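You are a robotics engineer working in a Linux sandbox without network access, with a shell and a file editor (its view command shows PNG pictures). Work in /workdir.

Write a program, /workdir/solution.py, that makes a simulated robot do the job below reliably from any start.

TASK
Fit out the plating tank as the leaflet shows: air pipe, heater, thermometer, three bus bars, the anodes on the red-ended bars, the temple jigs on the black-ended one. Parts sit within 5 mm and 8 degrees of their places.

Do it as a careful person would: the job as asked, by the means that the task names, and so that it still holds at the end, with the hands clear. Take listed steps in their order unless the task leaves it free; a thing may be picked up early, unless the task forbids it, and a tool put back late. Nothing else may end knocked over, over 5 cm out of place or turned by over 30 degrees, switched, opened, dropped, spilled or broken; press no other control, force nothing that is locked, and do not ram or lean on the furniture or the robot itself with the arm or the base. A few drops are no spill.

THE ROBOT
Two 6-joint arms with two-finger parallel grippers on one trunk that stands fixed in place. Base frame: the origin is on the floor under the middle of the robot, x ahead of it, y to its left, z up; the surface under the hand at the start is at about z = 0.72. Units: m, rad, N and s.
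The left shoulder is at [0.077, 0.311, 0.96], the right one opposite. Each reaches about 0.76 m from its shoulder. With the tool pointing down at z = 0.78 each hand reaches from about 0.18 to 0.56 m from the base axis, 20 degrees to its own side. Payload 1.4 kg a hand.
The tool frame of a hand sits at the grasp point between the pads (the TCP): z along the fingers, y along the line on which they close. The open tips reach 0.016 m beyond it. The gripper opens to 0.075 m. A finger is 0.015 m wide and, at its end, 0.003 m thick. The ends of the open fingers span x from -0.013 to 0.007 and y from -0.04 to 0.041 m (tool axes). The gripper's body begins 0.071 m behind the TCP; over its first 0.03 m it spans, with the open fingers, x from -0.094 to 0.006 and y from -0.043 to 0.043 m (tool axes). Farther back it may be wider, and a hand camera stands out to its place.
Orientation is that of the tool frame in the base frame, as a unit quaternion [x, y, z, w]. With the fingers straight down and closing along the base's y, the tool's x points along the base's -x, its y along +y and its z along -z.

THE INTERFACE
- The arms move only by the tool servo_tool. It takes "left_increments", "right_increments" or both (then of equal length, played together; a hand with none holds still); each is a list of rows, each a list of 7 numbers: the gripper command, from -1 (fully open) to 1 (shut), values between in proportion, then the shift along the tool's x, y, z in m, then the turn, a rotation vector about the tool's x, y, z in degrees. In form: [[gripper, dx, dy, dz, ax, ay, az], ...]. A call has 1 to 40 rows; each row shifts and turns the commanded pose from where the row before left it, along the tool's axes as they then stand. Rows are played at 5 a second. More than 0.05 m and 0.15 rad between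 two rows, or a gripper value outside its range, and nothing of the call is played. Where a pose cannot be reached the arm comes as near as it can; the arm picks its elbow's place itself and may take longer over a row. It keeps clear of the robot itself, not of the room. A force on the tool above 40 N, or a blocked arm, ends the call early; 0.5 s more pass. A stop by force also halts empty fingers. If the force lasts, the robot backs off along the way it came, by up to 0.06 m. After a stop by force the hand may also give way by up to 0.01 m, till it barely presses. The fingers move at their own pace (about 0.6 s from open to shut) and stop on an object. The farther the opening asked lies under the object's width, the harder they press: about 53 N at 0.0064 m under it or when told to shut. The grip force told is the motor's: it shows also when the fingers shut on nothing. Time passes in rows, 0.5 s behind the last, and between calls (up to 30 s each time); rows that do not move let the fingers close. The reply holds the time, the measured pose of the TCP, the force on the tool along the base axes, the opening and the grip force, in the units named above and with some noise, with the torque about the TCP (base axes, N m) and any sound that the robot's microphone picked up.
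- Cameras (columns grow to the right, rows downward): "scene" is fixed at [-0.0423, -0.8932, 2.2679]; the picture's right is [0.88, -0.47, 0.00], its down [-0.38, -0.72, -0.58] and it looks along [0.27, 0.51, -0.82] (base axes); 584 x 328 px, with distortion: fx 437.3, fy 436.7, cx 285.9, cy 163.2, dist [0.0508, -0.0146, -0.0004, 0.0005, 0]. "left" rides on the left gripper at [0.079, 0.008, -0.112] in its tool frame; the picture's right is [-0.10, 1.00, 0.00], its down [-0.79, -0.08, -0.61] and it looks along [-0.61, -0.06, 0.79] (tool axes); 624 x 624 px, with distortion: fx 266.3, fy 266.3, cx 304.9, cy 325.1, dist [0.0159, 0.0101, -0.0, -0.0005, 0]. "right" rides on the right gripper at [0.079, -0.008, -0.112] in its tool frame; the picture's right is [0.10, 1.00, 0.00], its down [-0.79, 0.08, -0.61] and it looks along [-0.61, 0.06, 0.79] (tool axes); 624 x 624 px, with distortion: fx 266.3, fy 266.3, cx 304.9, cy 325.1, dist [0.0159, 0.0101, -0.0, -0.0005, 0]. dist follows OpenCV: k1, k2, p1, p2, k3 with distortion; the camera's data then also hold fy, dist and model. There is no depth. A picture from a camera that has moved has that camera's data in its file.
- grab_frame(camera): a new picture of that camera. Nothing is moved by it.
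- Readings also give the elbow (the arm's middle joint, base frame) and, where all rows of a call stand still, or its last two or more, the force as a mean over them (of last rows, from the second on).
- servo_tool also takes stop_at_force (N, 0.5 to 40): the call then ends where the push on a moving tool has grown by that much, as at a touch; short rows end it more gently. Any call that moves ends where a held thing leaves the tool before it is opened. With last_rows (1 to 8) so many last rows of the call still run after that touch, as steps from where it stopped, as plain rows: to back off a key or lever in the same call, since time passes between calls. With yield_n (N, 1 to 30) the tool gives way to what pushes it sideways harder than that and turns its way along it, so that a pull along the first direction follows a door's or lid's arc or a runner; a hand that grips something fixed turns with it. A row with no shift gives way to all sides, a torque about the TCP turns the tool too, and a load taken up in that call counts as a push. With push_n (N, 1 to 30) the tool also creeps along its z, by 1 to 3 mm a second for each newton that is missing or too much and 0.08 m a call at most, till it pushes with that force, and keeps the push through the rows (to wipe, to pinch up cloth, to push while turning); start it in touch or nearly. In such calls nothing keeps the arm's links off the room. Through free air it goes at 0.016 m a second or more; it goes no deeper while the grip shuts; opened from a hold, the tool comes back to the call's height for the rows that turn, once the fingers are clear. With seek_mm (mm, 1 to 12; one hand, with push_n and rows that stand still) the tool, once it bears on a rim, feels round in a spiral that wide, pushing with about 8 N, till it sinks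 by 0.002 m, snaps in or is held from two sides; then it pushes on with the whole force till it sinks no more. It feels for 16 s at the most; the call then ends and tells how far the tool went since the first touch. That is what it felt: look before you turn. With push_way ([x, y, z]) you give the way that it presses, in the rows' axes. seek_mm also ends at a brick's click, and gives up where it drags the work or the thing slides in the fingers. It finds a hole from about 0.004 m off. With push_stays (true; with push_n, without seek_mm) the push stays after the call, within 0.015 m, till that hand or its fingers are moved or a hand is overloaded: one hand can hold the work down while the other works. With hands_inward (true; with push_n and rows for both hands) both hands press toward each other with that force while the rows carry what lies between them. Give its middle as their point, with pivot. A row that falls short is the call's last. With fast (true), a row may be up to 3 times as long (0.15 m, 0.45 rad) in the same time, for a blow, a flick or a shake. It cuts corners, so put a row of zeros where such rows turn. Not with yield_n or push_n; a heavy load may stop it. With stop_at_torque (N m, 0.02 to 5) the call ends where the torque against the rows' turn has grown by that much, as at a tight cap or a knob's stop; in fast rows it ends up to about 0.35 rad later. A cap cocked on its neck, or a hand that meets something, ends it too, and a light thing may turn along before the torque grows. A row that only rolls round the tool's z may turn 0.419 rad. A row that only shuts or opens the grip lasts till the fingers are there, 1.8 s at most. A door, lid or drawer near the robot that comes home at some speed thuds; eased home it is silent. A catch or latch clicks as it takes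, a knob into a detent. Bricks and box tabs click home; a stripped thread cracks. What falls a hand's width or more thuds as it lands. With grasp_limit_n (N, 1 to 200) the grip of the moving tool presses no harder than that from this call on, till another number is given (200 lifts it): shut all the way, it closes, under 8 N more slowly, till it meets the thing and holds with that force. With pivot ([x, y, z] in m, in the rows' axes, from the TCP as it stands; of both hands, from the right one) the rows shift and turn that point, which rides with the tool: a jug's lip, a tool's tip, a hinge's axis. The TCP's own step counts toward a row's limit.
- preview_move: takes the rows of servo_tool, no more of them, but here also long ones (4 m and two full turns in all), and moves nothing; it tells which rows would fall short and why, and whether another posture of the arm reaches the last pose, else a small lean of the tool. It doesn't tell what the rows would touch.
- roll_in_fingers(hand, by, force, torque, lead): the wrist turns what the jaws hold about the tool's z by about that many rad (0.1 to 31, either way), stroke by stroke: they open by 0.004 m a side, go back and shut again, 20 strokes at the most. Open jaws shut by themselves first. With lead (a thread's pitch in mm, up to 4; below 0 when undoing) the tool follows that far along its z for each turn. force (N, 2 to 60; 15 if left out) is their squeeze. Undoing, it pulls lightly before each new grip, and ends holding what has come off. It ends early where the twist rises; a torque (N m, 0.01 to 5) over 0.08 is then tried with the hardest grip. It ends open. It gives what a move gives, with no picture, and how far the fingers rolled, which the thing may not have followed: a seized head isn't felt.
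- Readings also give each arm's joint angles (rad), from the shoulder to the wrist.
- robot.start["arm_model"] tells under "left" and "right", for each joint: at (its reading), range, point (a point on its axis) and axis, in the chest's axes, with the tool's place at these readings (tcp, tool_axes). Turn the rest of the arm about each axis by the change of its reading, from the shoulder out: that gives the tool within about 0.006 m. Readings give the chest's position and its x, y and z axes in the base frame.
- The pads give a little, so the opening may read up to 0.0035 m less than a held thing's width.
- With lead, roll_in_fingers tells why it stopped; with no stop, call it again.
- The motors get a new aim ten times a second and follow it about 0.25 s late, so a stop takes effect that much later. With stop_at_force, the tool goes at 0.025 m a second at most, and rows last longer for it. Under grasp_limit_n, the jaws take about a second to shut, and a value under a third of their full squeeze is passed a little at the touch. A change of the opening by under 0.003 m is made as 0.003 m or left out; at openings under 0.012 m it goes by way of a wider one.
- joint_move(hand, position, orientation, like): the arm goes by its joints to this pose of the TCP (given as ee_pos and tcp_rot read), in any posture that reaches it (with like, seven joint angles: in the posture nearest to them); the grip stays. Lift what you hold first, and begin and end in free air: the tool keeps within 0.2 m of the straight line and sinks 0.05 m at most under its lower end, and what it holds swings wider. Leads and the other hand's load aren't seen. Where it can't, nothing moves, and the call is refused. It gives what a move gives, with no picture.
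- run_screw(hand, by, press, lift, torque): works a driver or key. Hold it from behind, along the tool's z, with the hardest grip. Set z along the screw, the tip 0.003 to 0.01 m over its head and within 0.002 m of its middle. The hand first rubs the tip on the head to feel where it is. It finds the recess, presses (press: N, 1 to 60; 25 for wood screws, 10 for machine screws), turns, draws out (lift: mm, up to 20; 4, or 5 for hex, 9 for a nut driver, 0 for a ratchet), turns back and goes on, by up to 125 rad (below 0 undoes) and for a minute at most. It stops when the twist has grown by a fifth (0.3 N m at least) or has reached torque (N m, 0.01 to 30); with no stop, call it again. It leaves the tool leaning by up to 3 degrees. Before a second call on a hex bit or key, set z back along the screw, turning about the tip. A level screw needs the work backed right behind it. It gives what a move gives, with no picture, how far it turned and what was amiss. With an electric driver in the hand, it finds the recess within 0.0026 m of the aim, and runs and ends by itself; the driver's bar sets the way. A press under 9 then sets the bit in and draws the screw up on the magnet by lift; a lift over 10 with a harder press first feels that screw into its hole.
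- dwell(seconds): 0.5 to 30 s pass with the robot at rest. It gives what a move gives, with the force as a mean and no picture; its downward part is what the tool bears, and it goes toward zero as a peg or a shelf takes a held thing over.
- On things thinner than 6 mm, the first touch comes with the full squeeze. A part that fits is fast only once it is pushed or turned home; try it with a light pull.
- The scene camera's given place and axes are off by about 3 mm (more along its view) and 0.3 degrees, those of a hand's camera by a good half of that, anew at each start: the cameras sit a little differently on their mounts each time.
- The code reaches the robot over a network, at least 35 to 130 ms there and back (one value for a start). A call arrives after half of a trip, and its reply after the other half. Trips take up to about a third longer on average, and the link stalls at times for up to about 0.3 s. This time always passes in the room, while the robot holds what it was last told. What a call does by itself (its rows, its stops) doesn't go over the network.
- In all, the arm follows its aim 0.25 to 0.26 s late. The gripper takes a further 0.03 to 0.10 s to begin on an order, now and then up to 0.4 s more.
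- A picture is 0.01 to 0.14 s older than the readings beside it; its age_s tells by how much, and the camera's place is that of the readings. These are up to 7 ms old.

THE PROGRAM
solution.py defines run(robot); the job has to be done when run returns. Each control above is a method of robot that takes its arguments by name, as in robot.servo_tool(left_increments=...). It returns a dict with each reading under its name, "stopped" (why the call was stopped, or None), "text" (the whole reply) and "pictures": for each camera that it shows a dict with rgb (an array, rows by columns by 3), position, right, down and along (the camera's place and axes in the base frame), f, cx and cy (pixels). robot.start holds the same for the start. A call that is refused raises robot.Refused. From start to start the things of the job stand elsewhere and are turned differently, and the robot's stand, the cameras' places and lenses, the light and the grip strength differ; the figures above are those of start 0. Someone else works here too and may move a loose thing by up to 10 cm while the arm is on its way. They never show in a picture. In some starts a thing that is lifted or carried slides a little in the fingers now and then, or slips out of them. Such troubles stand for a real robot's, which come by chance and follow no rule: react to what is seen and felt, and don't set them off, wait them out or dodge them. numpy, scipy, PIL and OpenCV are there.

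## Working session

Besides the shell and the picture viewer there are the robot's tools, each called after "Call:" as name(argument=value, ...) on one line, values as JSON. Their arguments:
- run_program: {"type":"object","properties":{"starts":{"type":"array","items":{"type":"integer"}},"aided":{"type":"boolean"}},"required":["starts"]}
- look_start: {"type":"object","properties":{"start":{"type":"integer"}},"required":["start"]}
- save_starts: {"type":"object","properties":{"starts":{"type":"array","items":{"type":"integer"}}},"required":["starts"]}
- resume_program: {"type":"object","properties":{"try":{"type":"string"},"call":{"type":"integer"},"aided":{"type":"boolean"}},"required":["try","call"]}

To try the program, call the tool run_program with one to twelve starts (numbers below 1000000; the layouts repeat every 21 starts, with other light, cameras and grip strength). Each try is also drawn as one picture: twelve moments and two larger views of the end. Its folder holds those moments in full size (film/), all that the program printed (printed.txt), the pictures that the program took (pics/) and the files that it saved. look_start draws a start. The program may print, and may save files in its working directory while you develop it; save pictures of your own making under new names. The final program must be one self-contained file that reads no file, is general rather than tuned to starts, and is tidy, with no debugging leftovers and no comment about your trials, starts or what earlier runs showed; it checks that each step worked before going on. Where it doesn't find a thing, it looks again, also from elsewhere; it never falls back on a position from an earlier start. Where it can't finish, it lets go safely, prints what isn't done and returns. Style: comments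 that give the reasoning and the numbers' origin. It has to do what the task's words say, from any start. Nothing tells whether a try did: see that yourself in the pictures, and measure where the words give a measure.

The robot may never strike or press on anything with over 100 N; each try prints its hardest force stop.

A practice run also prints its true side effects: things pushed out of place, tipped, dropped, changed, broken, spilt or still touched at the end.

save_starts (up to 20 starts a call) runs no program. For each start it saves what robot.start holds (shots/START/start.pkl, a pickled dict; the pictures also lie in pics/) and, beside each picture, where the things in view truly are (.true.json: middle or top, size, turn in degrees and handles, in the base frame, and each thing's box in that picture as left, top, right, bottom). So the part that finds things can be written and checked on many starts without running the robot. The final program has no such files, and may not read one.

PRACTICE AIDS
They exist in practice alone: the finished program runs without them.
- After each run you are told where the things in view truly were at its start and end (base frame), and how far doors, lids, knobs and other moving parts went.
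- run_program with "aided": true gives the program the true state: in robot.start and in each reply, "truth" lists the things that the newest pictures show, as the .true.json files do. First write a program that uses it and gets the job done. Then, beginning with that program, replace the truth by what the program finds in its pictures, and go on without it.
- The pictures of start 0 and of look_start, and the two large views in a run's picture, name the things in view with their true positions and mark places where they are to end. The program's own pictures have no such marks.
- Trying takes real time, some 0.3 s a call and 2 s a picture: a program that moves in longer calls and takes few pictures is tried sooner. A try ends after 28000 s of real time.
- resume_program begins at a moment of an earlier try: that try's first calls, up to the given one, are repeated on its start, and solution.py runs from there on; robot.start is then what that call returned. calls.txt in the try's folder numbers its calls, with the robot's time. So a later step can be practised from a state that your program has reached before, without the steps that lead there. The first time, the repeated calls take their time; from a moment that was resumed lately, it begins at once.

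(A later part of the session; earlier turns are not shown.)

```bash
cd /workdir && cat src/10_geometry.py src/20_models.py
```

```text
import itertools

import cv2
import numpy as np
from scipy.linalg import block_diag
from scipy.spatial import ConvexHull, cKDTree
from scipy.spatial.transform import Rotation

MM = 1e-3
TABLE = 0.72


# ---------------------------------------------------------------- rigid poses

def pose(R=np.eye(3), p=(0, 0, 0)):
    M = np.eye(4)
    M[:3, :3], M[:3, 3] = R, p
    return M


def shift(x=0.0, y=0.0, z=0.0):
    """A pure shift, in millimetres."""
    return pose(p=np.array([x, y, z]) * MM)


def rot(vector):
    return cv2.Rodrigues(np.asarray(vector, float))[0]


def rotvec(R):
    return Rotation.from_matrix(R[:3, :3]).as_rotvec()


def turn(axis, degrees):
    """A pure turn about 'x', 'y' or 'z'."""
    return pose(rot(np.eye(3)["xyz".index(axis)] * np.radians(degrees)))


def inv(M):
    return pose(M[:3, :3].T, -M[:3, :3].T @ M[:3, 3])


def apply(M, points):
    return np.asarray(points) @ M[:3, :3].T + M[:3, 3]


def unit(v):
    return v / np.maximum(np.linalg.norm(v, axis=-1, keepdims=True), 1e-12)


def screw(x):
    """The pose reached by the small motion x = (shift, turn); for one motion or many."""
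    v, w = x[..., :3], x[..., 3:]
    M = np.zeros(x.shape[:-1] + (4, 4))
    M[..., :3, :3], M[..., 3, 3] = Rotation.from_rotvec(w).as_matrix(), 1
    M[..., :3, 3] = v + np.cross(w, v / 2 + np.cross(w, v) / 6)
    return M


def adjoint(M):
    """The matrix that takes a small motion from M's own frame to the frame outside."""
    A = np.kron(np.eye(2), M[:3, :3])
    A[:3, 3:] = np.cross(M[:3, 3], M[:3, :3].T).T
    return A


def between(A, B, share):
    """The pose that share of the straight way from A to B."""
    D = inv(A) @ B
    return A @ pose(rot(share * rotvec(D)), share * D[:3, 3])


def slack(x, y, z, about_x, about_y, about_z):
    """Standard deviations of a pose, given in mm and degrees."""
    return np.r_[np.array([x, y, z]) * MM, np.radians([about_x, about_y, about_z])]


def angle_between(A, B):
    return np.degrees(np.linalg.norm(rotvec(A[:3, :3].T @ B[:3, :3])))


def distance(A, B):
    return np.linalg.norm(A[:3, 3] - B[:3, 3])


def yaw_of(M):
    return np.degrees(np.arctan2(M[1, 0], M[0, 0]))


def on_table(x, y, yaw):
    return pose(p=(x, y, TABLE)) @ turn("z", yaw)


# --------------------------------------------------------------------- shapes

class Solid:
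    """The convex hull of some points (mm), with sample points along its edges.

    A sample is (point, tangent, radius, two face normals). Its radius is zero on a
    crease; on a cylinder it is the signed way from the axis out to the outline."""

    def __init__(self, points, creases=True):
        self.corners = np.array(points, float) * MM
        planes = ConvexHull(self.corners).equations
        first = [i for i, p in enumerate(planes) if (planes[:i, :3] @ p[:3] < 1 - 1e-7).all()]
        self.planes = planes[first]
        self.samples = []
        if creases:
            on = np.abs(self.corners @ self.planes[:, :3].T + self.planes[:, 3]) < 1e-7
            for i, j in itertools.combinations(range(len(on)), 2):
                faces = self.planes[on[i] & on[j], :3]
                if len(faces) == 2:
                    self.samples += line(points[i], points[j], 0, *faces)


def line(a, b, radius=0, n1=(0, 0, 0), n2=(0, 0, 0), step=2.5):
    a, b = np.array(a, float), np.array(b, float)
    count = max(1, int(np.linalg.norm(b - a) / step + 0.37))
    return [np.r_[(a + (b - a) * (k + 0.5) / count) * MM, unit(b - a), radius * MM, n1, n2]
            for k in range(count)]


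def spokes(axis, count):
    e1 = unit(np.cross(axis, np.eye(3)[np.argmin(np.abs(axis) + [0, 0.01, 0.02])]))
    t = np.arange(count)[:, None] * 2 * np.pi / count
    return np.cos(t) * e1 + np.sin(t) * np.cross(axis, e1)


def circle(centre, radius, axis=(0, 0, 1)):
    return [np.r_[(np.array(centre) + radius * e) * MM, np.cross(axis, e), np.zeros(7)]
            for e in spokes(np.array(axis, float), max(10, int(2.6 * radius + 0.37)))]


def ball(centre, radius):
    """Outline samples of a sphere: from any side, some of them make up its lower half."""
    return [np.r_[np.array(centre) * MM, unit(e + [0, 0, rise]), radius * MM, np.zeros(6)]
            for rise in (-0.8, 0, 0.8) for e in spokes(np.array([0, 0, 1.0]), 6)]


def box(x, y, z, creases=True):
    return Solid(list(itertools.product(x, y, z)), creases)


def prism(x, outline, creases=True):
    """An outline in (y, z), drawn out from x[0] to x[1]."""
    return Solid([(a, y, z) for a in x for y, z in outline], creases)


def rod(a, b, radius, rims=""):
    a, b = np.array(a, float), np.array(b, float)
    axis = unit(b - a)
    solid = Solid([end + radius * e for end in (a, b) for e in spokes(axis, 10)], False)
    solid.samples = line(a, b, radius) + line(a, b, -radius)
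    if "a" in rims:
        solid.samples += circle(a, radius, -axis)
    if "b" in rims:
        solid.samples += circle(b, radius, axis)
    return solid


class Shape:
    """A union of solids, plus marks: edge samples that belong to no solid."""

    def __init__(self, solids, marks=()):
        self.solids = solids
        self.planes = np.tile([0, 0, 1.0, -1e3], (len(solids), 12, 1))
        for row, solid in zip(self.planes, solids):
            row[:len(solid.planes)] = solid.planes
        self.centres = np.array([s.corners.mean(0) for s in solids])
        self.radii = np.array([np.linalg.norm(s.corners - c, axis=1).max()
                               for s, c in zip(solids, self.centres)])
        self.corners = np.vstack([s.corners for s in solids])
        samples = np.array([x for s in solids for x in s.samples] + list(marks)).reshape(-1, 13)
        # A seam between two flush solids is no edge. Of the four quadrants round
        # a true edge, one (convex) or three (concave) are filled.
        p, n1, n2 = samples[:, :3], samples[:, 7:10], samples[:, 10:]
        a, b = unit(n1 - n2), unit(n1 + n2)
        side1 = unit(n1 - n2 * (n1 * n2).sum(1, keepdims=True)) - 0.3 * n2
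        side2 = unit(n2 - n1 * (n1 * n2).sum(1, keepdims=True)) - 0.3 * n1
        filled = sum((self.depth(p + 0.2 * MM * d) < 0).astype(int) for d in (side1, side2, b))
        self.samples = samples[(filled % 2 == 0) | ~a.any(1), :7]
        self.probes = np.vstack([samples[::2, [0, 1, 2, 6]], np.c_[self.corners, 0 * self.corners[:, 0]]])
        self.low, self.high = self.corners.min(0), self.corners.max(0)
        self.centre, self.size = (self.low + self.high) / 2, np.linalg.norm(self.high - self.low) / 2

    def depth(self, points):
        """A lower bound of each point's distance from the shape; below zero inside."""
        planes = self.planes.transpose(1, 0, 2).reshape(-1, 4)
        d = planes[:, :3] @ points.T + planes[:, 3:]
        return d.reshape(12, len(self.solids), len(points)).max(0).min(0)

    def hides(self, eye, points, grow=-0.25 * MM):
        """Which of the points this shape hides from the eye (all in its own frame)."""
        rays, to = points - eye, self.centres - eye
        t = np.clip(rays @ to.T / (rays * rays).sum(1, keepdims=True), 0, 1)
        miss = (to * to).sum(1) - 2 * t * (rays @ to.T) + t * t * (rays * rays).sum(1, keepdims=True)
        i, s = np.nonzero(miss < (self.radii + abs(grow)) ** 2)
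        slope = np.einsum("nfk,nk->nf", self.planes[s, :, :3], rays[i])
        t = -(self.planes[..., :3] @ eye + self.planes[..., 3] - grow)[s] / np.where(slope == 0, 1e-12, slope)
        enter = np.where(slope < 0, t, 0).max(1)
        leave = np.where(slope >= 0, t, 1).min(1)
        hidden = np.zeros(len(points), bool)
        hidden[i[np.maximum(enter, 0) < np.minimum(leave, 1)]] = True
        return hidden


def clearance(these, those, enough=20 * MM):
    """The narrowest gap between two lists of (shape, pose), counted up to enough."""
    least = enough
    for (a, A), (b, B) in itertools.product(these, those):
        if np.linalg.norm(apply(A, a.centre) - apply(B, b.centre)) > a.size + b.size + least:
            continue
        for probe, solid, M in ((a, b, inv(B) @ A), (b, a, inv(A) @ B)):
            points, radius = apply(M, probe.probes[:, :3]), np.abs(probe.probes[:, 3])
            near = np.maximum(solid.low - points, points - solid.high).max(1) < least + radius
            if near.any():
                least = min(least, (solid.depth(points[near]) - radius[near]).min())
    return least
# --------------------------------------------------------- models of the things
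#
# All sizes are in mm. They were measured by fitting these very models to hand-camera
# pictures from many sides, and are good to about 0.3 mm. In every thing's own frame x
# runs along its long side to the robot's right, y away from the robot and z up.

def both(low, high):
    """A range and its mirror image."""
    return (low, high), (-low, -high)


def tank_shape():
    """Walls with three chamfered notches at each end, two sockets, six studs on the floor."""
    solids, marks = [box((-125, 125), (-75, 75), (0, 7.8))], []
    for s in (-1, 1):
        end = (s * 125, s * 133)
        solids += [box((-125, 125), (s * 75, s * 83), (0, 118)), box(end, (-83, 83), (0, 110)),
                   box((s * 99, s * 125), (15, 36.8), (102, 118))]
        for t in (-1, 1):
            for outline in ([(3.6, 110), (3.6, 116), (5.6, 118), (42.4, 118), (44.4, 116), (44.4, 110)],
                            [(51.6, 110), (51.6, 116), (53.6, 118), (83, 118), (83, 110)]):
                solids.append(prism(end, [(t * y, z) for y, z in outline]))
        marks += circle((s * 111, 26, 118), 6.7 if s < 0 else 3.4)
        stud = [(0, 7.8), (0, 12.8), (3.5, 17.7), (7, 17.7), (7, 7.8)]
        solids += [prism((x - 6, x + 6), [(s * (30.3 + a), z) for a, z in stud]) for x in (-50, 50)]
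        solids.append(Solid([(s * (86.2 + a), y, z) for y in (-8, 8) for a, z in stud]))
    return Shape(solids, marks)


def stand_shape(half_length):
    """Two rails, as thick as a bus bar, on four posts."""
    post = half_length - 7.5
    solids = [box((-half_length, half_length), (-59.7, 59.7), (0, 11.5))]
    for y in (-35, 35):
        solids.append(box((-post, post), (y - 3, y + 3), (102.4, 117.5)))
        solids += [box(x, (y - 7.7, y + 7.7), (11.5, 119.7)) for x in both(post, half_length - 0.2)]
    return Shape(solids)


def holder_shape():
    solids = [box((-54.8, 54.8), (-29.8, 29.8), (0, 11.6)), box((-47.3, 47.3), (-15.8, 15.8), (82.1, 103.7))]
    return Shape(solids + [box(x, (-15.8, 15.8), (11.6, 103.7)) for x in both(47.3, 54.8)])


def rest_shape():
    solids = [box((-104, 104), (-43.7, 43.7), (0, 4.6))]
    for x in both(96, 104):
        solids.append(box(x, (-43.7, 43.7), (4.6, 12.3)))
        solids += [box(x, y, (12.3, 17.9)) for y in both(5.4, 24.6) + both(35.4, 43.7)]
    return Shape(solids)


def hook(strap):
    """Tab, bridge, strap and chamfered lip. The origin is where the bridge rests on a bar."""
    x = (-8.9, 8.9)
    return [box(x, (-2.8, 2.8), (3, 27.8)), box(x, (-6.9, 6.9), (0, 3)), box(x, (4, 6.9), (-strap, 0)),
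            prism(x, [(-4, 0), (-6.9, 0), (-6.9, -13.8), (-4, -8.8)])]


def upright(low, high, radius, rims="", x=0, y=0):
    return rod((x, y, low), (x, y, high), radius, rims)


def pipe_shape():
    """A flat loop, its origin under the middle, and a riser with a collar."""
    runs = [(-80, 24, 80, 24), (-108, -24, 80, -24), (-80, -24, -80, 24), (80, -24, 80, 24)]
    riser = [(5.1, 118.8, 4.9, ""), (118.8, 142, 7.9, "ab"), (142, 154.3, 3.5, "b")]
    return Shape([rod((a, b, 5.1), (c, d, 5.1), 4.9) for a, b, c, d in runs]
                 + [upright(*piece, x=-108, y=-24) for piece in riser])


def finger_shape(s):
    """A wedge with a straight edge on the camera's side, and its slide; the pad is at y = 0."""
    tip, middle, root = ([(x, s * y, z) for x in (back, 6) for y in (0, thick)]
                         for z, back, thick in ((16, -5, 2.5), (-30, -33, 12), (-62, -62, 23)))
    return Shape([Solid(tip + middle), Solid(middle + root),
                  box((-92, 8), (-s * 35, s * 23), (-74, -66)), box((-92, 8), (0, s * 23), (-66, -61))])


TANK = tank_shape()
ANODE_STAND = stand_shape(82)
JIG_STAND = stand_shape(74)
HOLDER = holder_shape()
BAR_REST = rest_shape()
PIPE = pipe_shape()
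HEATER = Shape([upright(0, 29.6, 11.9, "ab"), upright(29.6, 36, 6.9, "b"), upright(-80, 0, 5.8)],
               ball((0, 0, -80), 5.8))
THERMOMETER = Shape([upright(0, 14, 7.8, "a"), upright(14, 27.8, 13.3, "ab"), upright(-83.3, 0, 2.7)],
                    ball((0, 0, -83.3), 2.7))
BAR = Shape([box((-136, 136), (-2.9, 2.9), (-7.7, 7.7))]
            + [box(x, (-5.6, 5.6), (-9.3, 9.3)) for x in both(136, 159.3)])
ANODE = Shape(hook(46) + [box((-24.8, 24.8), (6.9, 11.6), (-93.7, -22.1))])
JIG = Shape(hook(93.6) + [rod((-52, 8.1, z), (52, 8.1, z), 1.1) for z in -38.4 - 16 * np.arange(4)])

# The hand, in the tool frame: fingers, body with motor and wrist, camera on its stick.
FINGERS = finger_shape(1), finger_shape(-1)
PALM = Shape([box((-94, 9), (-44, 44), (-90, -71)), rod((-44, 0, -90), (-44, 0, -200), 31)])
CAMERA = Shape([rod((-15, 0, -125), (79, 0, -118), 12), box((66, 99), (-21, 21), (-135, -104))])
LIMB = Shape([rod((-20, 0, 0), (280, 0, 0), 38)])  # upper arm or forearm

# The furniture, in the base frame: the table, the leaflet on its bench at the back, and
# the shelf that carries the robot's arms.
FURNITURE = Shape([box((280, 950), (-750, 600), (680, 720)), box((685, 950), (-320, 180), (720, 845)),
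                   Solid([(x, y, z) for y in (-290, 150) for x, z in ((690, 840), (950, 840), (885, 1110))]),
                   box((-50, 165), (-430, 430), (850, 895))])


def hand_shapes(tool, opening):
    return [(PALM, tool), (FINGERS[0], tool @ shift(y=opening / 2)), (FINGERS[1], tool @ shift(y=-opening / 2))]


def hand_at(point, azimuth, tilt):
    """The tool at a point (mm), its fingers leaning from straight down toward the azimuth.

    The fingers close level, and the camera is on the side that they point away from."""
    return shift(*point) @ turn("z", azimuth) @ turn("y", 180 - tilt)
```

```bash
cd /workdir && cat src/30_vision.py src/40_linkage.py
```

```text
# --------------------------------------------------------------------- vision

BINS = 12  # edge directions, 15 degrees apart


def camera_pose(picture):
    axes = np.array([picture["right"], picture["down"], picture["along"]], float).T
    return pose(Rotation.from_matrix(axes).as_matrix(), picture["position"])


class View:
    """One undistorted picture with its edge points and the pose of its camera."""

    def __init__(self, picture):
        rgb = picture["rgb"]
        self.height, self.width = rgb.shape[:2]
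        self.f = np.array([picture["f"], picture.get("fy", picture["f"])])
        self.c = np.array([picture["cx"], picture["cy"]])
        K = np.array([[self.f[0], 0, self.c[0]], [0, self.f[1], self.c[1]], [0, 0, 1]])
        mx, my = cv2.initUndistortRectifyMap(K, np.array(picture.get("dist", np.zeros(5)), float),
                                             None, K, (self.width, self.height), cv2.CV_32FC1)
        self.rgb = cv2.remap(rgb.astype(np.float32), mx, my, cv2.INTER_CUBIC,
                             borderMode=cv2.BORDER_REPLICATE).clip(1, 255)
        self.usable = (mx > 3) & (my > 3) & (mx < self.width - 4) & (my < self.height - 4)
        self.pose = camera_pose(picture)
        self._find_edges()
        self._gaps, self._maps = None, {}

    def _find_edges(self):
        # The square root evens out the contrast of dark and bright things. Colour is
        # grainier than brightness, so it is smoothed more and counts for less.
        root = np.sqrt(self.rgb)
        grey = root @ np.float32([0.3, 0.55, 0.15])
        layers = [(grey, 0.8), (0.7 * (root[..., 0] - root[..., 1]), 1.1),
                  (0.5 * (root[..., 2] - grey), 1.1)]
        xx = yy = xy = 0
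        for layer, sigma in layers:
            layer = cv2.GaussianBlur(layer, (0, 0), sigma)
            gx, gy = cv2.Scharr(layer, -1, 1, 0) / 32, cv2.Scharr(layer, -1, 0, 1) / 32
            xx, yy, xy = xx + gx * gx, yy + gy * gy, xy + gx * gy
        power = np.sqrt((xx + yy + np.hypot(xx - yy, 2 * xy)) / 2)
        angle = np.arctan2(2 * cv2.blur(xy, (3, 3)), cv2.blur(xx - yy, (3, 3))) / 2
        nx, ny = np.cos(angle), np.sin(angle)
        x, y = np.meshgrid(np.arange(self.width, dtype=np.float32), np.arange(self.height, dtype=np.float32))
        ahead, behind = (cv2.remap(power, x + s * nx, y + s * ny, cv2.INTER_CUBIC) for s in (1, -1))
        floor = max(2.8 * np.median(power), 0.05)  # most pixels show grain alone
        peak = (power > ahead) & (power >= behind) & (power > floor) & self.usable
        off = 0.5 * (behind - ahead)[peak] / (behind + ahead - 2 * power)[peak]
        self.edge_xy = np.c_[x[peak] + off * nx[peak], y[peak] + off * ny[peak]]
        self.edge_angle = angle[peak]
        self.edge_weight = np.minimum(power[peak] / (3 * floor), 1)
        self.tree = cKDTree(self._key(self.edge_xy, self.edge_angle))

    @staticmethod
    def _key(xy, angle):
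        """Place and direction as one point, so that 15 degrees count as 2.5 pixels."""
        return np.c_[xy, 5 * np.cos(2 * angle), 5 * np.sin(2 * angle)]

    def match(self, xy, normal, within):
        """For each model point: way to the nearest like edge along the normal, and its weight."""
        angle = np.arctan2(normal[:, 1], normal[:, 0])
        gap, i = self.tree.query(self._key(xy, angle), distance_upper_bound=within + 3)
        i = np.where(np.isfinite(gap), i, 0)
        good = np.isfinite(gap) & (np.cos(2 * (self.edge_angle[i] - angle)) > 0.72)
        return ((self.edge_xy[i] - xy) * normal).sum(1), good * self.edge_weight[i]

    def response(self, sigma):
        """Per direction, how near an edge is, less the local mean so that clutter earns nothing."""
        if self._gaps is None:
            x, y = np.round(self.edge_xy).astype(int).T
            self._gaps = []
            for k in range(BINS):
                near = (np.cos(2 * (self.edge_angle - k * np.pi / BINS)) > 0.88) & (self.edge_weight > 0.45)
                free = np.ones((self.height, self.width), np.uint8)
                free[y[near], x[near]] = 0
                self._gaps.append(np.minimum(cv2.distanceTransform(free, cv2.DIST_L2, 3), 99))
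        if sigma not in self._maps:
            maps = [np.exp(np.float32(-0.5 / sigma ** 2) * gap * gap) for gap in self._gaps]
            self._maps[sigma] = np.array([(m - cv2.blur(m, (41, 41))) * self.usable for m in maps])
        return self._maps[sigma]

    def pixels(self, camera_points):
        return camera_points[..., :2] / np.maximum(camera_points[..., 2:], 1e-3) * self.f + self.c

    def project(self, points):
        return self.pixels(apply(inv(self.pose), points))

    def inside(self, xy):
        x, y = np.round(xy.clip(-1, 9999)).astype(int).T
        within = (x >= 0) & (y >= 0) & (x < self.width) & (y < self.height)
        return within & self.usable[y * within, x * within]

    def outline(self, samples):
        """Camera-frame points, their pixels and their normals, for samples (point, tangent, radius)."""
        to_camera = inv(self.pose)
        p, t = apply(to_camera, samples[:, :3]), samples[:, 3:6] @ to_camera[:3, :3].T
        p = p + samples[:, 6:7] * unit(np.cross(t, p))
        along = t[:, :2] * p[:, 2:] - p[:, :2] * t[:, 2:]
        return p, self.pixels(p), unit(along[:, ::-1] * [-1, 1])

    def visible(self, things, others=()):
        """The edge samples of the things (shape, pose) that this view shows, in the room's frame."""
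        samples = np.vstack([moved(shape.samples, M) for shape, M in things])
        p, xy, _ = self.outline(samples)
        tangent = samples[:, 3:6] @ self.pose[:3, :3]
        slant = np.linalg.norm(np.cross(tangent, unit(p)), axis=1)
        # Samples crowd together on far or foreshortened edges: keep one per 2 pixels or so.
        spacing = 2.5 * MM * slant * self.f[0] / np.maximum(p[:, 2], 1e-3)
        keep = (p[:, 2] > 0.02) & self.inside(xy) & (np.arange(len(p)) * 0.618 % 1 < spacing / 2)
        samples, points = samples[keep], apply(self.pose, p[keep])
        keep = ~self.hidden(points, things) & ~self.hidden(points, others, 0.5 * MM)
        return samples[keep]

    def hidden(self, points, things, grow=-0.25 * MM):
        hidden = np.zeros(len(points), bool)
        eye = self.pose[:3, 3]
        ways = unit(points - eye)
        for shape, M in things:
            centre = apply(M, shape.centre) - eye
            ahead = np.maximum(ways @ centre, 0)
            near = ~hidden & (centre @ centre - ahead ** 2 < shape.size ** 2)
            if near.any():
                hidden[near] = shape.hides(apply(inv(M), eye), apply(inv(M), points[near]), grow)
        return hidden

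    def support(self, samples):
        """The share of the samples that have an edge within about a pixel."""
        if not len(samples):
            return 0.0
        _, xy, normal = self.outline(samples)
        gap, weight = self.match(xy, normal, 1.5)
        return float(np.mean(np.exp(-0.5 * (gap / 0.8) ** 2) * (weight > 0)))

    def slopes(self, samples, frame):
        """Pixels and normals of the samples, and their gain along the normal per small motion of frame."""
        p, xy, normal = self.outline(samples)
        to_frame = inv(frame) @ self.pose
        pull = np.c_[normal * self.f, -(normal * (xy - self.c)).sum(1)] / p[:, 2:] @ to_frame[:3, :3].T
        return xy, normal, np.c_[pull, np.cross(apply(to_frame, p), pull)]

    def fit(self, samples, frame, spread, x, scale):
        """The motion of frame that lays the samples on edges, and its covariance.

        spread is the motion's covariance beforehand, x a guess good to scale pixels."""
        prior, local = np.linalg.inv(spread), moved(samples, inv(frame))
        for scale in [s for s in (6, 3, 1.5) if s < 2 * scale] + [0.7]:
            for _ in range(5):
                M = frame @ screw(x)
                xy, normal, J = self.slopes(moved(local, M), M)
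                gap, weight = self.match(xy, normal, 2.5 * scale)
                # Neighbouring samples share their errors, so each counts for a fifth.
                weight = 0.2 * weight / (1 + (gap / scale) ** 2) ** 2 / scale ** 2
                information = J.T * weight @ J + prior
                step = np.linalg.solve(information, J.T @ (weight * gap) - prior @ x)
                x = x + step
                if np.abs(J @ step).max() < 0.1 * scale:
                    break
        return x, np.linalg.inv(information)

    def guesses(self, samples, frame, spread, count, budget=6000):
        """The likeliest motions of frame as (score, motion, pixels to which it is good).

        They come from a grid over 2.5 standard deviations, laid out along the motions
        that show most in the picture and as fine as the budget allows."""
        J, root = self.slopes(samples, frame)[2], np.linalg.cholesky(spread)
        gains, axes = np.linalg.eigh(root.T @ J.T @ J @ root / len(J))
        gains, step = np.sqrt(gains.clip(1e-9)), 2.0
        if gains.max() < 1.2:
            return [(0.0, np.zeros(6), 1.5)]
        while np.prod(2 * (2.5 * gains // step) + 1) > 2 * budget:
            step *= 1.4
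        grid = np.stack(np.meshgrid(*[np.arange(-n, n + 1) for n in 2.5 * gains // step]), -1).reshape(-1, 6)
        grid = grid[np.linalg.norm(grid * step / gains, axis=1) < 2.7]
        motions = grid * step / gains @ (root @ axes).T
        scores = self.scores(moved(samples, inv(frame)), frame @ screw(motions), self.response(0.6 * step))
        return [(scores[i], motions[i], 0.7 * step) for i in best_apart(scores, grid, 2.5, count)]

    def scores(self, samples, poses, maps):
        """For many poses at once, how well a thing's samples meet edges."""
        samples = samples[::len(samples) // 150 + 1]
        p = self.outline(moved(samples, poses[len(poses) // 2]))[0]
        p = apply(inv(poses[len(poses) // 2]) @ self.pose, p)
        ends = np.vstack([p, p + MM * samples[:, 3:6]])
        ends = np.c_[ends, np.ones(len(ends))].T.astype(np.float32)
        lens = np.array([[self.f[0], 0, self.c[0]], [0, self.f[1], self.c[1]], [0, 0, 1]]) @ inv(self.pose)[:3]
        result, n = [], len(p)
        for batch in np.array_split((lens @ poses).astype(np.float32), len(poses) // 500 + 1):
            x, y, z = (batch.reshape(-1, 4) @ ends).reshape(len(batch), 3, -1).transpose(1, 0, 2)
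            x, y = x / z.clip(1e-3), y / z.clip(1e-3)
            k = np.rint(np.arctan2(x[:, n:] - x[:, :n], y[:, :n] - y[:, n:]) * (BINS / np.pi)).astype(int) % BINS
            x, y = (np.rint(a[:, :n].clip(0, size - 1)).astype(int) for a, size in ((x, self.width), (y, self.height)))
            result.append(maps[k, y, x].mean(1))
        return np.concatenate(result)

    def colours(self, points, others=()):
        """The colours at those of the points that can be seen."""
        xy = self.project(points)
        x, y = np.round(xy[self.inside(xy) & ~self.hidden(points, others)]).astype(int).T
        return self.rgb[y, x]


def moved(samples, M):
    return np.c_[apply(M, samples[:, :3]), samples[:, 3:6] @ M[:3, :3].T, samples[:, 6]]


def best_apart(scores, grid, gap, count):
    """Indices of the best scores whose grid points lie at least gap apart."""
    scores, chosen = scores.copy(), []
    while len(chosen) < count and np.isfinite(scores.max()):
        chosen.append(int(scores.argmax()))
        scores[np.linalg.norm(grid - grid[chosen[-1]], axis=1) < gap] = -np.inf
    return chosen
# ----------------------------------------------------------------- kinematics

def tool_pose(reading, side):
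    return pose(Rotation.from_quat(reading[side + "_tcp_rot"]).as_matrix(), reading[side + "_ee_pos"])


class Linkage:
    """One arm in closed form. Its angles are azimuth, three pitches (down is positive),
    wrist yaw and roll; all are zero with the arm stretched out straight ahead."""

    AXES = "zyyyzx"
    JOINTS = [0, 1, 3, 4, 5, 6]  # the third of the seven listed joints is rigid
    TOOL_AXES = np.array([[0, 0, 1.0], [0, 1, 0], [-1, 0, 0]])

    def __init__(self, start, side):
        model = {key: np.array(value) for key, value in start["arm_model"][side].items()}
        chest = np.array(start["chest position"])
        point, axis = model["point"][self.JOINTS] + chest, unit(model["axis"][self.JOINTS])
        tool = pose(Rotation.from_matrix(model["tool_axes"].T).as_matrix(), model["tcp"] + chest)
        wrist = point[5] + axis[5] * ((point[4] - point[5]) @ axis[5])
        self.base = np.r_[point[0, :2], point[1, 2]]
        self.lengths = np.linalg.norm(np.diff([self.base, *point[1:4], wrist], axis=0), axis=1)
        self.wrist = apply(inv(tool), wrist)
        self.at_start = self.angles(tool)
        self.signs = np.sign((self.chain(self.at_start)[2] * axis).sum(1))
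        self.zero = model["at"][self.JOINTS] - self.signs * self.at_start
        self.limits = np.sort((model["range"][self.JOINTS].T - self.zero) * self.signs, axis=0)

    def chain(self, q):
        """The tool's pose, and a point on each joint's axis with its direction."""
        R, p, points, axes = np.eye(3), self.base, [], []
        for angle, name, length in zip(q, self.AXES, [*self.lengths, 0, 0]):
            k = "xyz".index(name)
            points.append(p)
            axes.append(R[:, k])
            R = R @ rot(np.eye(3)[k] * angle)
            p = p + length * R[:, 0]
        R = R @ self.TOOL_AXES
        return pose(R, p - R @ self.wrist), np.array(points), np.array(axes)

    def tool(self, q):
        return self.chain(q)[0]

    def jacobian(self, q):
        """Shift and turn of the tool, in base axes, for each joint."""
        tool, points, axes = self.chain(q)
        return np.vstack([np.cross(axes, tool[:3, 3] - points).T, axes.T])

    def solve(self, tools):
        """Elbow-up angles for one pose or many, and the length left before the arm is straight."""
        offset, upper, fore, link = self.lengths
        R = tools[..., :3, :3]
        x, y, z = np.moveaxis(tools[..., :3, 3] + R @ self.wrist - self.base, -1, 0)
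        azimuth = np.arctan2(y, x)
        c, s = np.cos(azimuth), np.sin(azimuth)
        along = R[..., 2]
        out, across = along[..., 0] * c + along[..., 1] * s, along[..., 1] * c - along[..., 0] * s
        pitch, yaw = np.arctan2(-along[..., 2], out), np.arcsin(across.clip(-1, 1))
        yaw_axis = np.stack([np.sin(pitch) * c, np.sin(pitch) * s, np.cos(pitch)], -1)
        roll = np.arctan2((R[..., 1] * yaw_axis).sum(-1), -(R[..., 0] * yaw_axis).sum(-1))
        r, z = np.hypot(x, y) - offset - link * np.cos(pitch), z + link * np.sin(pitch)
        span = np.hypot(r, z)
        elbow = np.arccos(((span ** 2 - upper ** 2 - fore ** 2) / (2 * upper * fore)).clip(-1, 1))
        shoulder = -np.arctan2(z, r) - np.arctan2(fore * np.sin(elbow), upper + fore * np.cos(elbow))
        return np.stack([azimuth, shoulder, elbow, pitch - shoulder - elbow, yaw, roll], -1), upper + fore - span

    def angles(self, tools):
        return self.solve(tools)[0]

    def margin(self, tools):
        """How far the poses are inside the arm's range. A degree at a joint counts as 3 mm."""
        q, spare = self.solve(np.asarray(tools))
        room = np.minimum(q - self.limits[0], self.limits[1] - q).min(-1)
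        return np.minimum(spare, 3 * MM * np.degrees(room))

    def readings(self, q):
        """The seven joint readings that belong to these angles."""
        return np.insert(self.zero + self.signs * q, 2, 0.0)
```

```bash
cd /workdir && cat src/50_belief.py src/55_arm.py src/60_scene.py
```

```text
# --------------------------------------------------------------------- belief
#
# The hands lie millimetres and degrees from where the motors say, and the fits are to a
# millimetre. So one Kalman filter holds all that is uncertain: each arm's errors, the
# camera mounts, and the pose of every thing relative to whatever carries it. A picture
# measures a thing relative to a camera and so corrects everything between the two.

class Belief:
    def __init__(self):
        self.cov, self.frames = np.zeros((0, 0)), []

    def enrol(self, frame, sigmas):
        first = len(self.cov)
        self.cov = block_diag(self.cov, np.diag(sigmas ** 2))
        self.frames.append(frame)
        return slice(first, len(self.cov))

    def spread(self, J):
        return J @ self.cov @ J.T

    def update(self, J, spread, change, narrowed):
        """Learn that J @ error, with covariance spread so far, is change with covariance narrowed."""
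        gain = np.linalg.solve(spread, J @ self.cov).T
        self.cov = self.cov - gain @ (spread - narrowed) @ gain.T
        self.cov = (self.cov + self.cov.T) / 2
        for frame in self.frames:
            frame.correct(gain[frame.slot] @ change)

    def fade(self, slot, keep, sigmas):
        """Keep that share of what is known about these errors, and add fresh ones."""
        scale, fresh = np.ones(len(self.cov)), np.zeros(len(self.cov))
        scale[slot], fresh[slot] = keep, sigmas ** 2
        self.cov = self.cov * scale * scale[:, None] + np.diag(fresh)

    def save(self):
        return self.cov, [frame.value for frame in self.frames]

    def restore(self, saved):
        self.cov = saved[0]
        for frame, value in zip(self.frames, saved[1]):
            frame.value = value


class Frame:
    """An uncertain pose (its value) relative to a parent frame, or to the base."""

    def __init__(self, belief, parent, value, sigmas):
        self.belief, self.parent, self.value = belief, parent, value
        self.slot = belief.enrol(self, sigmas)

    @property
    def pose(self):
        return self.parent.pose @ self.value if self.parent else self.value

    def jacobian(self):
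        """How this frame moves in the base frame with each error that the belief holds."""
        J = self.parent.jacobian() if self.parent else np.zeros((6, len(self.belief.cov)))
        J[:, self.slot] = adjoint(self.pose)
        return J

    def relative_to(self, other):
        """The same, for its motion against another frame and in its own axes."""
        return adjoint(inv(self.pose)) @ (self.jacobian() - (other.jacobian() if other else 0))

    def correct(self, error):
        self.value = self.value @ screw(error)

    def loosen(self, sigmas):
        """It may have moved a little."""
        self.belief.fade(self.slot, 1, sigmas)

    def assume(self, parent, value, sigmas):
        """Forget all about it and start from a guess."""
        self.parent, self.value = parent, value
        self.belief.fade(self.slot, 0, sigmas)

    def hand_to(self, parent, sigmas):
        """From now on it rides on another frame; it may have moved a little in the change."""
        change = np.eye(len(self.belief.cov))
        change[self.slot] = self.relative_to(parent)
        self.belief.cov = self.belief.spread(change)
        self.parent, self.value = parent, inv(parent.pose) @ self.pose if parent else self.pose
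        self.loosen(sigmas)


class Links(Frame):
    """The tool's pose as the links really stand. Its value is a list of joint errors (rad):
    fixed offsets, give under gravity, and a rest that changes as each joint moves."""

    OFFSET = np.array([0.02, 0.025, 0.025, 0.03, 0.03, 0.03])
    GIVE = np.array([1e-6, 0.004, 0.004, 0.015, 0.015, 0.015])  # per N m
    REST = np.array([0.003, 0.0015, 0.002, 0.003, 0.003, 0.003])

    def __init__(self, belief, base, linkage):
        super().__init__(belief, base, np.zeros(18), np.r_[self.OFFSET, self.GIVE, self.REST])
        self.linkage, self.q = linkage, linkage.at_start
        self._terms, self._cached = self.terms(self.q), (None, None, None)

    def terms(self, q):
        # Rough masses (kg) at elbow, wrist and gripper: their scale is learned with the give.
        tool, points, axes = self.linkage.chain(q)
        torque = np.zeros(6)
        for place, mass, joints in ((points[2], 1.0, 2), (points[3], 0.6, 3), (points[4], 0.6, 4),
                                    (apply(tool, (-0.044, 0, -0.09)), 0.7, 6)):
            torque[:joints] += (np.cross(place - points, (0, 0, -9.8 * mass)) * axes).sum(1)[:joints]
        return np.hstack([np.eye(6), np.diag(torque), np.eye(6)])

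    def read(self, q):
        """Take new motor angles. Play is taken up within about a degree of travel."""
        keep = np.exp(-np.abs(q - self.q) / 0.02)
        self.q, self._terms = q, self.terms(q)
        self.shake(keep)

    def shake(self, keep):
        self.value = np.r_[self.value[:12], keep * self.value[12:]]
        self.belief.fade(slice(self.slot.stop - 6, self.slot.stop), keep, self.REST * np.sqrt(1 - keep ** 2))

    def chain(self):
        if self._cached[0] is not self.value or self._cached[1] is not self.q:
            self._cached = self.value, self.q, self.linkage.chain(self.q + self._terms @ self.value)
        return self._cached[2]

    @property
    def pose(self):
        return self.parent.pose @ self.chain()[0]

    def jacobian(self):
        _, points, axes = self.chain()
        J = self.parent.jacobian()
        J[:, self.slot] = adjoint(self.parent.pose) @ np.c_[np.cross(points, axes), axes].T @ self._terms
        return J

    def correct(self, error):
        self.value = self.value + error

    def motors_for(self, tool):
        """The motor angles that put the links at this pose."""
        q = self.linkage.angles(inv(self.parent.pose) @ tool)
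        return q - self.terms(q - self._terms @ self.value) @ self.value
# ------------------------------------------------------------------- the arms

class Trouble(Exception):
    """A step did not go as planned."""


class Arm:
    """Moves one hand to true poses, as far as the belief knows the arm's errors."""

    def __init__(self, robot, belief, side):
        self.robot, self.side = robot, side
        self.linkage = Linkage(robot.start, side)
        base = Frame(belief, None, np.eye(4), slack(2, 2, 2, 0.2, 0.2, 0.2))
        self.links = Links(belief, base, self.linkage)
        self.hand = Frame(belief, self.links, np.eye(4), slack(0.5, 0.5, 0.5, 0.2, 0.2, 0.2))
        self.read = self.command = self.linkage.tool(self.linkage.at_start)
        self.mount = inv(self.read) @ camera_pose(robot.start["pictures"][side])
        self.camera = Frame(belief, self.hand, self.mount, slack(1, 1, 1.5, 0.2, 0.2, 0.2))
        self.grip, self.opening = -1.0, robot.start[side + "_grip_width"] / MM
        self.in_step = False  # whether self.command is exactly the robot's own commanded pose
        self.held = None

    def shapes(self):
        """Hand and arm as they stand now."""
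        _, points, axes = self.links.chain()
        limbs = [(LIMB, pose(np.c_[way, axes[1], np.cross(way, axes[1])], a))
                 for a, way in zip(points[1:3], unit(np.diff(points[1:4], axis=0)))]
        return hand_shapes(self.hand.pose, self.opening) + limbs

    def note(self, reply):
        self.read, self.opening = tool_pose(reply, self.side), reply[self.side + "_grip_width"] / MM
        self.links.read(self.linkage.angles(self.read))

    def picture(self):
        # A picture's pose has more digits than a reading, so it serves as the reading.
        view = View(self.robot.grab_frame(camera=self.side)["pictures"][self.side])
        self.read = view.pose @ inv(self.mount)
        self.links.read(self.linkage.angles(self.read))
        return view

    def reading_for(self, tool):
        """What the motors read when the hand truly has this pose."""
        return self.linkage.tool(self.links.motors_for(tool @ inv(self.hand.value)))

    def jump(self, reading):
        """Go by the joints. Afterwards the commanded pose is known exactly."""
        self.robot.joint_move(hand=self.side, position=reading[:3, 3].tolist(),
                              orientation=Rotation.from_matrix(reading[:3, :3]).as_quat().tolist(),
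                              like=self.linkage.readings(self.linkage.angles(reading)).tolist())
        self.command, self.in_step = reading, True
        self.wait()

    def wait(self, seconds=0.5):
        self.note(self.robot.dwell(seconds=seconds))

    def play(self, commands, pace=25, touch=None):
        """Command these poses in turn, at pace mm a row. False if the robot stopped short."""
        way = [self.command]
        for goal in commands:
            start = way[-1]
            count = int(max(distance(start, goal) / MM, 4 * angle_between(start, goal)) / pace) + 1
            way += [between(start, goal, k / count) for k in range(1, count + 1)]
        options = {"stop_at_force": touch} if touch else {}
        for first in range(0, len(way) - 1, 40):
            stretch = way[first:first + 41]
            steps = [inv(A) @ B for A, B in zip(stretch, stretch[1:])]
            rows = [[self.grip, *D[:3, 3].tolist(), *np.degrees(rotvec(D)).tolist()] for D in steps]
            reply = self.robot.servo_tool(**{self.side + "_increments": rows}, **options)
            self.note(reply)
            if reply["stopped"]:
                # The robot leaves its command on the way, as far along as the tool got.
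                fine = [between(A, B, s) for A, B in zip(stretch, stretch[1:]) for s in np.linspace(0, 1, 20)]
                self.command, self.in_step = min(fine, key=lambda M: distance(M, self.read)), False
                return False
            self.command = stretch[-1]
        return True

    def go(self, tools, **options):
        """Straight from pose to pose."""
        return self.play([self.reading_for(tool) for tool in tools], **options)

    def advance(self, tool, **options):
        """A short move that keeps what settle has found out about the command's offset."""
        return self.play([self.reading_for(tool) @ inv(self.read) @ self.command], **options)

    def settle(self, tool, points, within):
        """Bring these points of the hand to within so many mm of where they are at that pose.

        Friction leaves the arm some millimetres off its command. Adding the whole miss
        to the command makes it hunt; a good half of it converges."""
        goal = self.reading_for(tool)
        for _ in range(10):
            if np.linalg.norm(apply(goal, points) - apply(self.read, points), axis=1).max() < within * MM:
                return True
            command = between(self.read, goal, 0.6) @ inv(self.read) @ self.command
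            if distance(command, self.read) > 9 * MM and distance(command, goal) > 7 * MM:
                break  # something holds it back, and more would only press harder
            if not self.play([command]):
                break
        return False

    def relax(self):
        """Stop pressing."""
        self.play([self.read])

    def open_to(self, width):
        """Set the fingers; 0 shuts them with full force."""
        self.grip = float(np.clip(1 - width / 37.5, -1, 1))
        self.play([self.command] * 2)
# ------------------------------------------------------------ what stands where

ON_TABLE = slack(15, 15, 0.3, 0.1, 0.1, 5)
FEWEST_SAMPLES = 20
# A thing that is where the fit puts it shows about 0.7 of its edges; chance gives 0.25.
SEEN = 0.42


class Thing(Frame):
    def __init__(self, belief, name, shape, parent=None, value=None, sigmas=ON_TABLE):
        super().__init__(belief, parent, np.eye(4) if value is None else value, sigmas)
        self.name, self.shape, self.lost = name, shape, parent is None

    @property
    def located(self):
        return not self.lost and (not isinstance(self.parent, Thing) or self.parent.located)


class Scene:
    """The things on the table, and the means to find and measure them in pictures."""

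    def __init__(self, belief, arms):
        self.belief, self.arms, self.things = belief, arms, []
        self.tank = self.add("tank", TANK)
        self.rest = self.add("bar rest", BAR_REST)
        self.anode_stand = self.add("anode stand", ANODE_STAND)
        self.jig_stand = self.add("jig stand", JIG_STAND)
        self.holder = self.add("heater holder", HOLDER)
        self.fixtures = list(self.things)
        self.pipe = self.add("air pipe", PIPE)
        in_hole, on_rail = slack(0.5, 0.5, 0.3, 1, 1, 0.1), slack(2, 0.6, 0.3, 1, 0.3, 1)
        self.heater = self.add("heater", HEATER, self.holder, shift(-25, 0, 103.7), in_hole)
        self.thermometer = self.add("thermometer", THERMOMETER, self.holder, shift(25, 0, 103.7), in_hole)
        self.bars = [self.add("bus bar", BAR, self.rest, shift(0, y, 20), slack(2, 0.7, 0.3, 1, 0.1, 0.3))
                     for y in (30, 0, -30)]
        self.anodes = [self.add("anode", ANODE, self.anode_stand, shift(x, y, 117.7) @ turn("x", -3.7), on_rail)
                       for y in (-35, 35) for x in (37, -37)]
        self.jigs = [self.add("jig", JIG, self.jig_stand, shift(0, y, 117.7) @ turn("x", -1.5), on_rail)
                     for y in (-35, 35)]

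    def add(self, *description):
        self.things.append(Thing(self.belief, *description))
        return self.things[-1]

    def with_load(self, thing):
        return [t for t in self.things if t is thing or t.parent is thing and not t.lost]

    def shapes(self, without=()):
        return [(t.shape, t.pose) for t in self.things if t.located and t not in without]

    def edges(self, view, camera, group):
        """The edge samples of these things that the camera should see."""
        view.pose = camera.pose
        others = self.shapes(group) + [s for arm in self.arms for s in arm.shapes()]
        return view.visible([(t.shape, t.pose) for t in group], others)

    def spread(self, camera, thing):
        """How the thing's pose against the camera hangs on the belief's errors, and its covariance.

        The added slack stands for the errors of the models themselves."""
        J = thing.relative_to(camera)
        return J, self.belief.spread(J) + np.diag(slack(0.15, 0.15, 0.15, 0.07, 0.07, 0.07) ** 2)

    def observe(self, view, camera, thing, group=None, needed=SEEN):
        """Measure a thing in a picture and correct the belief by it.

        Returns the share of its edges that were found: if that is less than needed, the
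        belief stays as it was. None means that too little of it is in sight."""
        group = group or [thing]
        samples = self.edges(view, camera, group)
        if len(samples) < FEWEST_SAMPLES:
            return None
        J, spread = self.spread(camera, thing)
        before, frame, eye, results = self.belief.save(), thing.pose, view.pose, []
        for _, guess, scale in view.guesses(samples, frame, spread, 4):
            view.pose = eye
            x, narrowed = view.fit(samples, frame, spread, guess, scale)
            surprise = x @ np.linalg.solve(spread, x)
            fitted = moved(samples, frame @ screw(x) @ inv(frame))
            if np.abs(view.project(fitted[:, :3]) - view.project(samples[:, :3])).max() < 4:
                self.belief.update(J, spread, x, narrowed)
            else:  # so far off that other edges are in sight now: fit once more from there
                self.belief.update(J, spread, x, spread)
                fitted, there = self.edges(view, camera, group), thing.pose
                J_there, spread_there = self.spread(camera, thing)
                x, narrowed = view.fit(fitted, there, spread_there, np.zeros(6), 1)
                self.belief.update(J_there, spread_there, x, narrowed)
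                fitted = moved(fitted, there @ screw(x) @ inv(there))
            support = view.support(fitted) * min(1, 2 * len(fitted) / len(samples))
            results.append((support - 0.004 * surprise, support, self.belief.save()))
            self.belief.restore(before)
        _, support, after = max(results, key=lambda result: result[0])
        if support >= needed:
            self.belief.restore(after)
        view.pose = camera.pose
        return support

    def anchor(self, view, camera):
        """Measure every fixture in sight, the best seen first. Returns their supports."""
        known = [t for t in self.fixtures if t.located]
        counts = {t: len(self.edges(view, camera, [t])) for t in known}
        return {t: self.observe(view, camera, t) for t in sorted(known, key=counts.get, reverse=True)
                if counts[t] > 60}

    def search(self, view, camera, thing, seeds, cell):
        """Look for a thing standing on the table, in cells of this spread round the seed poses."""
        before, was_lost, group = self.belief.save(), thing.lost, self.with_load(thing)
        view.pose = camera.pose
        others = self.shapes(group)
        blinds = others + [s for arm in self.arms for s in arm.shapes()]
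        layout = [(t.shape, inv(thing.pose) @ t.pose) for t in group]
        candidates = []
        for seed in seeds:
            if not view.inside(view.project(apply(seed, [thing.shape.centre])))[0]:
                continue
            samples = view.visible([(shape, seed @ M) for shape, M in layout], blinds)
            if len(samples) > 3 * FEWEST_SAMPLES:
                candidates += [(score * len(samples) ** 0.25, seed @ screw(x))
                               for score, x, _ in view.guesses(samples, seed, np.diag(cell ** 2), 2, 1500)]
        tried, best = [], (0, before)
        for _, M in sorted(candidates, key=lambda candidate: -candidate[0]):
            if len(tried) == 5 or best[0] > 0.65:
                break
            if any(distance(M, other) < 10 * MM and angle_between(M, other) < 8 for other in tried):
                continue
            if clearance([(thing.shape, M)], others) < -8 * MM:
                continue
            tried.append(M)
            thing.assume(None, M, ON_TABLE / [3, 3, 1, 1, 1, 2])
            thing.lost = False
            support = self.observe(view, camera, thing, group) or 0
            best = max(best, (support, self.belief.save()), key=lambda result: result[0])
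            self.belief.restore(before)
        found = best[0] > 0.5
        self.belief.restore(best[1] if found else before)
        thing.lost = was_lost and not found
        return best[0]

    def search_table(self, view, camera, thing):
        """Anywhere within reach, turned up to 50 degrees either way from facing the robot."""
        seeds = [on_table(x, y, yaw) for x in (0.36, 0.48, 0.6) for y in np.arange(-0.54, 0.45, 0.12)
                 for yaw in (-123, -90, -57)]
        return self.search(view, camera, thing, seeds, slack(36, 36, 0.1, 0.1, 0.1, 10))
```

```bash
cd /workdir && cat dev/build.sh dev/rec.py dev/layouts.py dev/viz.py dev/x_survey.py; ls runs; ls runs/010_start0; cat runs/010_start0/calls.txt | cut -c1-160 | head -60
```

```text
cd /workdir; python3 - "$@" <<'P'
import glob,sys
parts=[open(f).read().strip('\n') for f in sorted(glob.glob('src/*.py'))]
open('dev/lib.py','w').write('\n\n\n'.join(parts)+'\n')
extra=[open(f).read() for f in sys.argv[1:] if f!='final']
if sys.argv[1:]: open('solution.py','w').write('\n\n\n'.join(parts+extra)+'\n')
P
import pickle as _pk, time as _time, traceback as _tb
class Recorder:
    def __init__(s,robot):
        s._r=robot;s.start=robot.start;s.Refused=robot.Refused;s._f=open('log.pkl','wb');_pk.dump(robot.start,s._f);s.n=0;s.last=robot.start
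    def __getattr__(s,name):
        def call(**k):
            s.n+=1
            try:r=getattr(s._r,name)(**k)
            except s.Refused as e:
                _pk.dump((name,k,str(e)),s._f);s._f.flush();raise
            o=dict(r)
            if o.get('pictures'):o['pictures']={c:dict(p,rgb=cv2.imencode('.png',p['rgb'],[cv2.IMWRITE_PNG_COMPRESSION,1])[1]) for c,p in o['pictures'].items()}
            _pk.dump((name,k,o),s._f);s._f.flush();s.last=r
            return r
        return call
import json,glob,pickle
from lib import *
def truth(i,root='shots'):
    T={}
    for cam in('scene','left','right'):
        for t in json.load(open(f'/workdir/{root}/{i}/pics/000_{cam}.true.json'))['things']:
            T.setdefault(t['name'],{})[tuple(t['centre'])]=t
    return {k:list(v.values()) for k,v in T.items()}
def layout(i,root='shots'):
    T=truth(i,root);W={}
    for k,n in dict(tank='plating tank',pipe='air pipe',rest='bar rest',holder='heater holder',jstand='jig stand',astand='anode stand').items():
        if n in T: t=T[n][0];W[k]=on_table(*t['centre'][:2],t['yaw'])
    if 'pipe' in W: W['pipe']=W['pipe']@shift(15.5,1.5)
    if 'astand' not in W and len(T.get('nickel anode',[]))==4:
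        a=T['nickel anode'];c=np.mean([t['centre'] for t in a],0);W['astand']=on_table(*c[:2],a[0]['yaw'])@shift(0,-1)
    return W
def start(i,root='shots'): return pickle.load(open(f'/workdir/{root}/{i}/start.pkl','rb'))
from lib import *
def draw(view,groups,s=2,box_=None,gam=0.7,flip=True):
    im=cv2.resize((255*(view.rgb[...,::-1]/255)**gam).astype(np.uint8),None,fx=s,fy=s,interpolation=cv2.INTER_CUBIC)
    for smp in groups:
        if not len(smp):continue
        _,xy,n=view.outline(smp);gap,w=view.match(xy,n,1.5)
        for p,g,k in zip(xy,gap,w):
            cv2.circle(im,tuple(np.round(((p+.5)*s-.5)*16).astype(int)),16 if s>1.4 else 9,(0,255,0) if k>0 and abs(g)<1 else (0,0,255),-1,cv2.LINE_AA,4)
    if flip:im=im[::-1,::-1]
    if box_:x0,y0,x1,y1=[int(b*s) for b in box_];im=im[y0:y1,x0:x1]
    return np.ascontiguousarray(im)
def sheet(path,ims,cols):
    h=max(i.shape[0] for i in ims);w=max(i.shape[1] for i in ims);rows=-(-len(ims)//cols)
    O=np.zeros((h*rows,w*cols,3),np.uint8)
    for k,i in enumerate(ims):O[k//cols*h:k//cols*h+i.shape[0],k%cols*w:k%cols*w+i.shape[1]]=i
    cv2.imwrite(path,O)
def read_pose(r,s): return pose(Rotation.from_quat(r[s+'_tcp_rot']).as_matrix(),r[s+'_ee_pos'])
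def run(robot):
    robot=Recorder(robot);belief=Belief();arms=[Arm(robot,belief,s) for s in('left','right')]
    L,R=arms
    P={L:[hand_at((370,220,1050),0,12),hand_at((430,100,1030),-25,25),hand_at((440,230,960),-10,40),hand_at((510,160,1020),-85,50),hand_at((300,420,1030),0,0)],
       R:[hand_at((370,-250,1050),0,12),hand_at((430,-130,1020),25,25),hand_at((450,-330,960),5,40),hand_at((400,-80,920),90,35),hand_at((540,-100,960),0,45),hand_at((300,-420,1030),0,0)]}
    L.jump(P[L][-1]);R.jump(P[R][-1])
    robot.grab_frame(camera='scene')
    for a in arms:
        for G in P[a]:
            a.jump(G);a.wait();robot.grab_frame(camera=a.side)
003_start16
004_start16
005_start16
006_start16
007_start16
007_start7
007_start9
008_start7
008_start9
009_start0
010_start0
010_start1
010_start11
010_start13
010_start15
010_start18
010_start20
010_start3
010_start5
010_start6
010_start7
010_start9
calls.txt
film
film.png
log.pkl
pics
printed.txt
solution.py
1 1.0 s joint_move
2 2.0 s dwell
3 3.3 s joint_move
4 4.4 s dwell
5 4.4 s grab_frame
6 5.6 s joint_move
7 6.7 s dwell
8 7.7 s dwell
9 7.7 s grab_frame
10 8.7 s joint_move
11 9.7 s dwell
12 10.8 s dwell
13 10.8 s grab_frame
14 12.1 s joint_move
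15 13.2 s dwell
16 14.2 s dwell
17 14.2 s grab_frame
18 15.8 s joint_move
19 16.8 s dwell
20 17.9 s dwell
21 17.9 s grab_frame
22 19.1 s joint_move
23 20.1 s dwell
24 21.1 s dwell
25 21.2 s grab_frame
26 22.3 s joint_move
27 23.4 s dwell
28 24.4 s dwell
29 24.5 s grab_frame
30 25.4 s joint_move
31 26.5 s dwell
32 27.5 s dwell
33 27.6 s grab_frame
34 28.8 s joint_move
35 29.8 s dwell
36 30.9 s dwell
37 30.9 s grab_frame
38 32.1 s joint_move
39 33.1 s dwell
40 34.2 s dwell
41 34.2 s grab_frame
42 35.5 s joint_move
43 36.5 s dwell
44 37.6 s dwell
45 37.6 s grab_frame
46 38.9 s joint_move
47 40.0 s dwell
48 41.0 s dwell
49 41.1 s grab_frame
```

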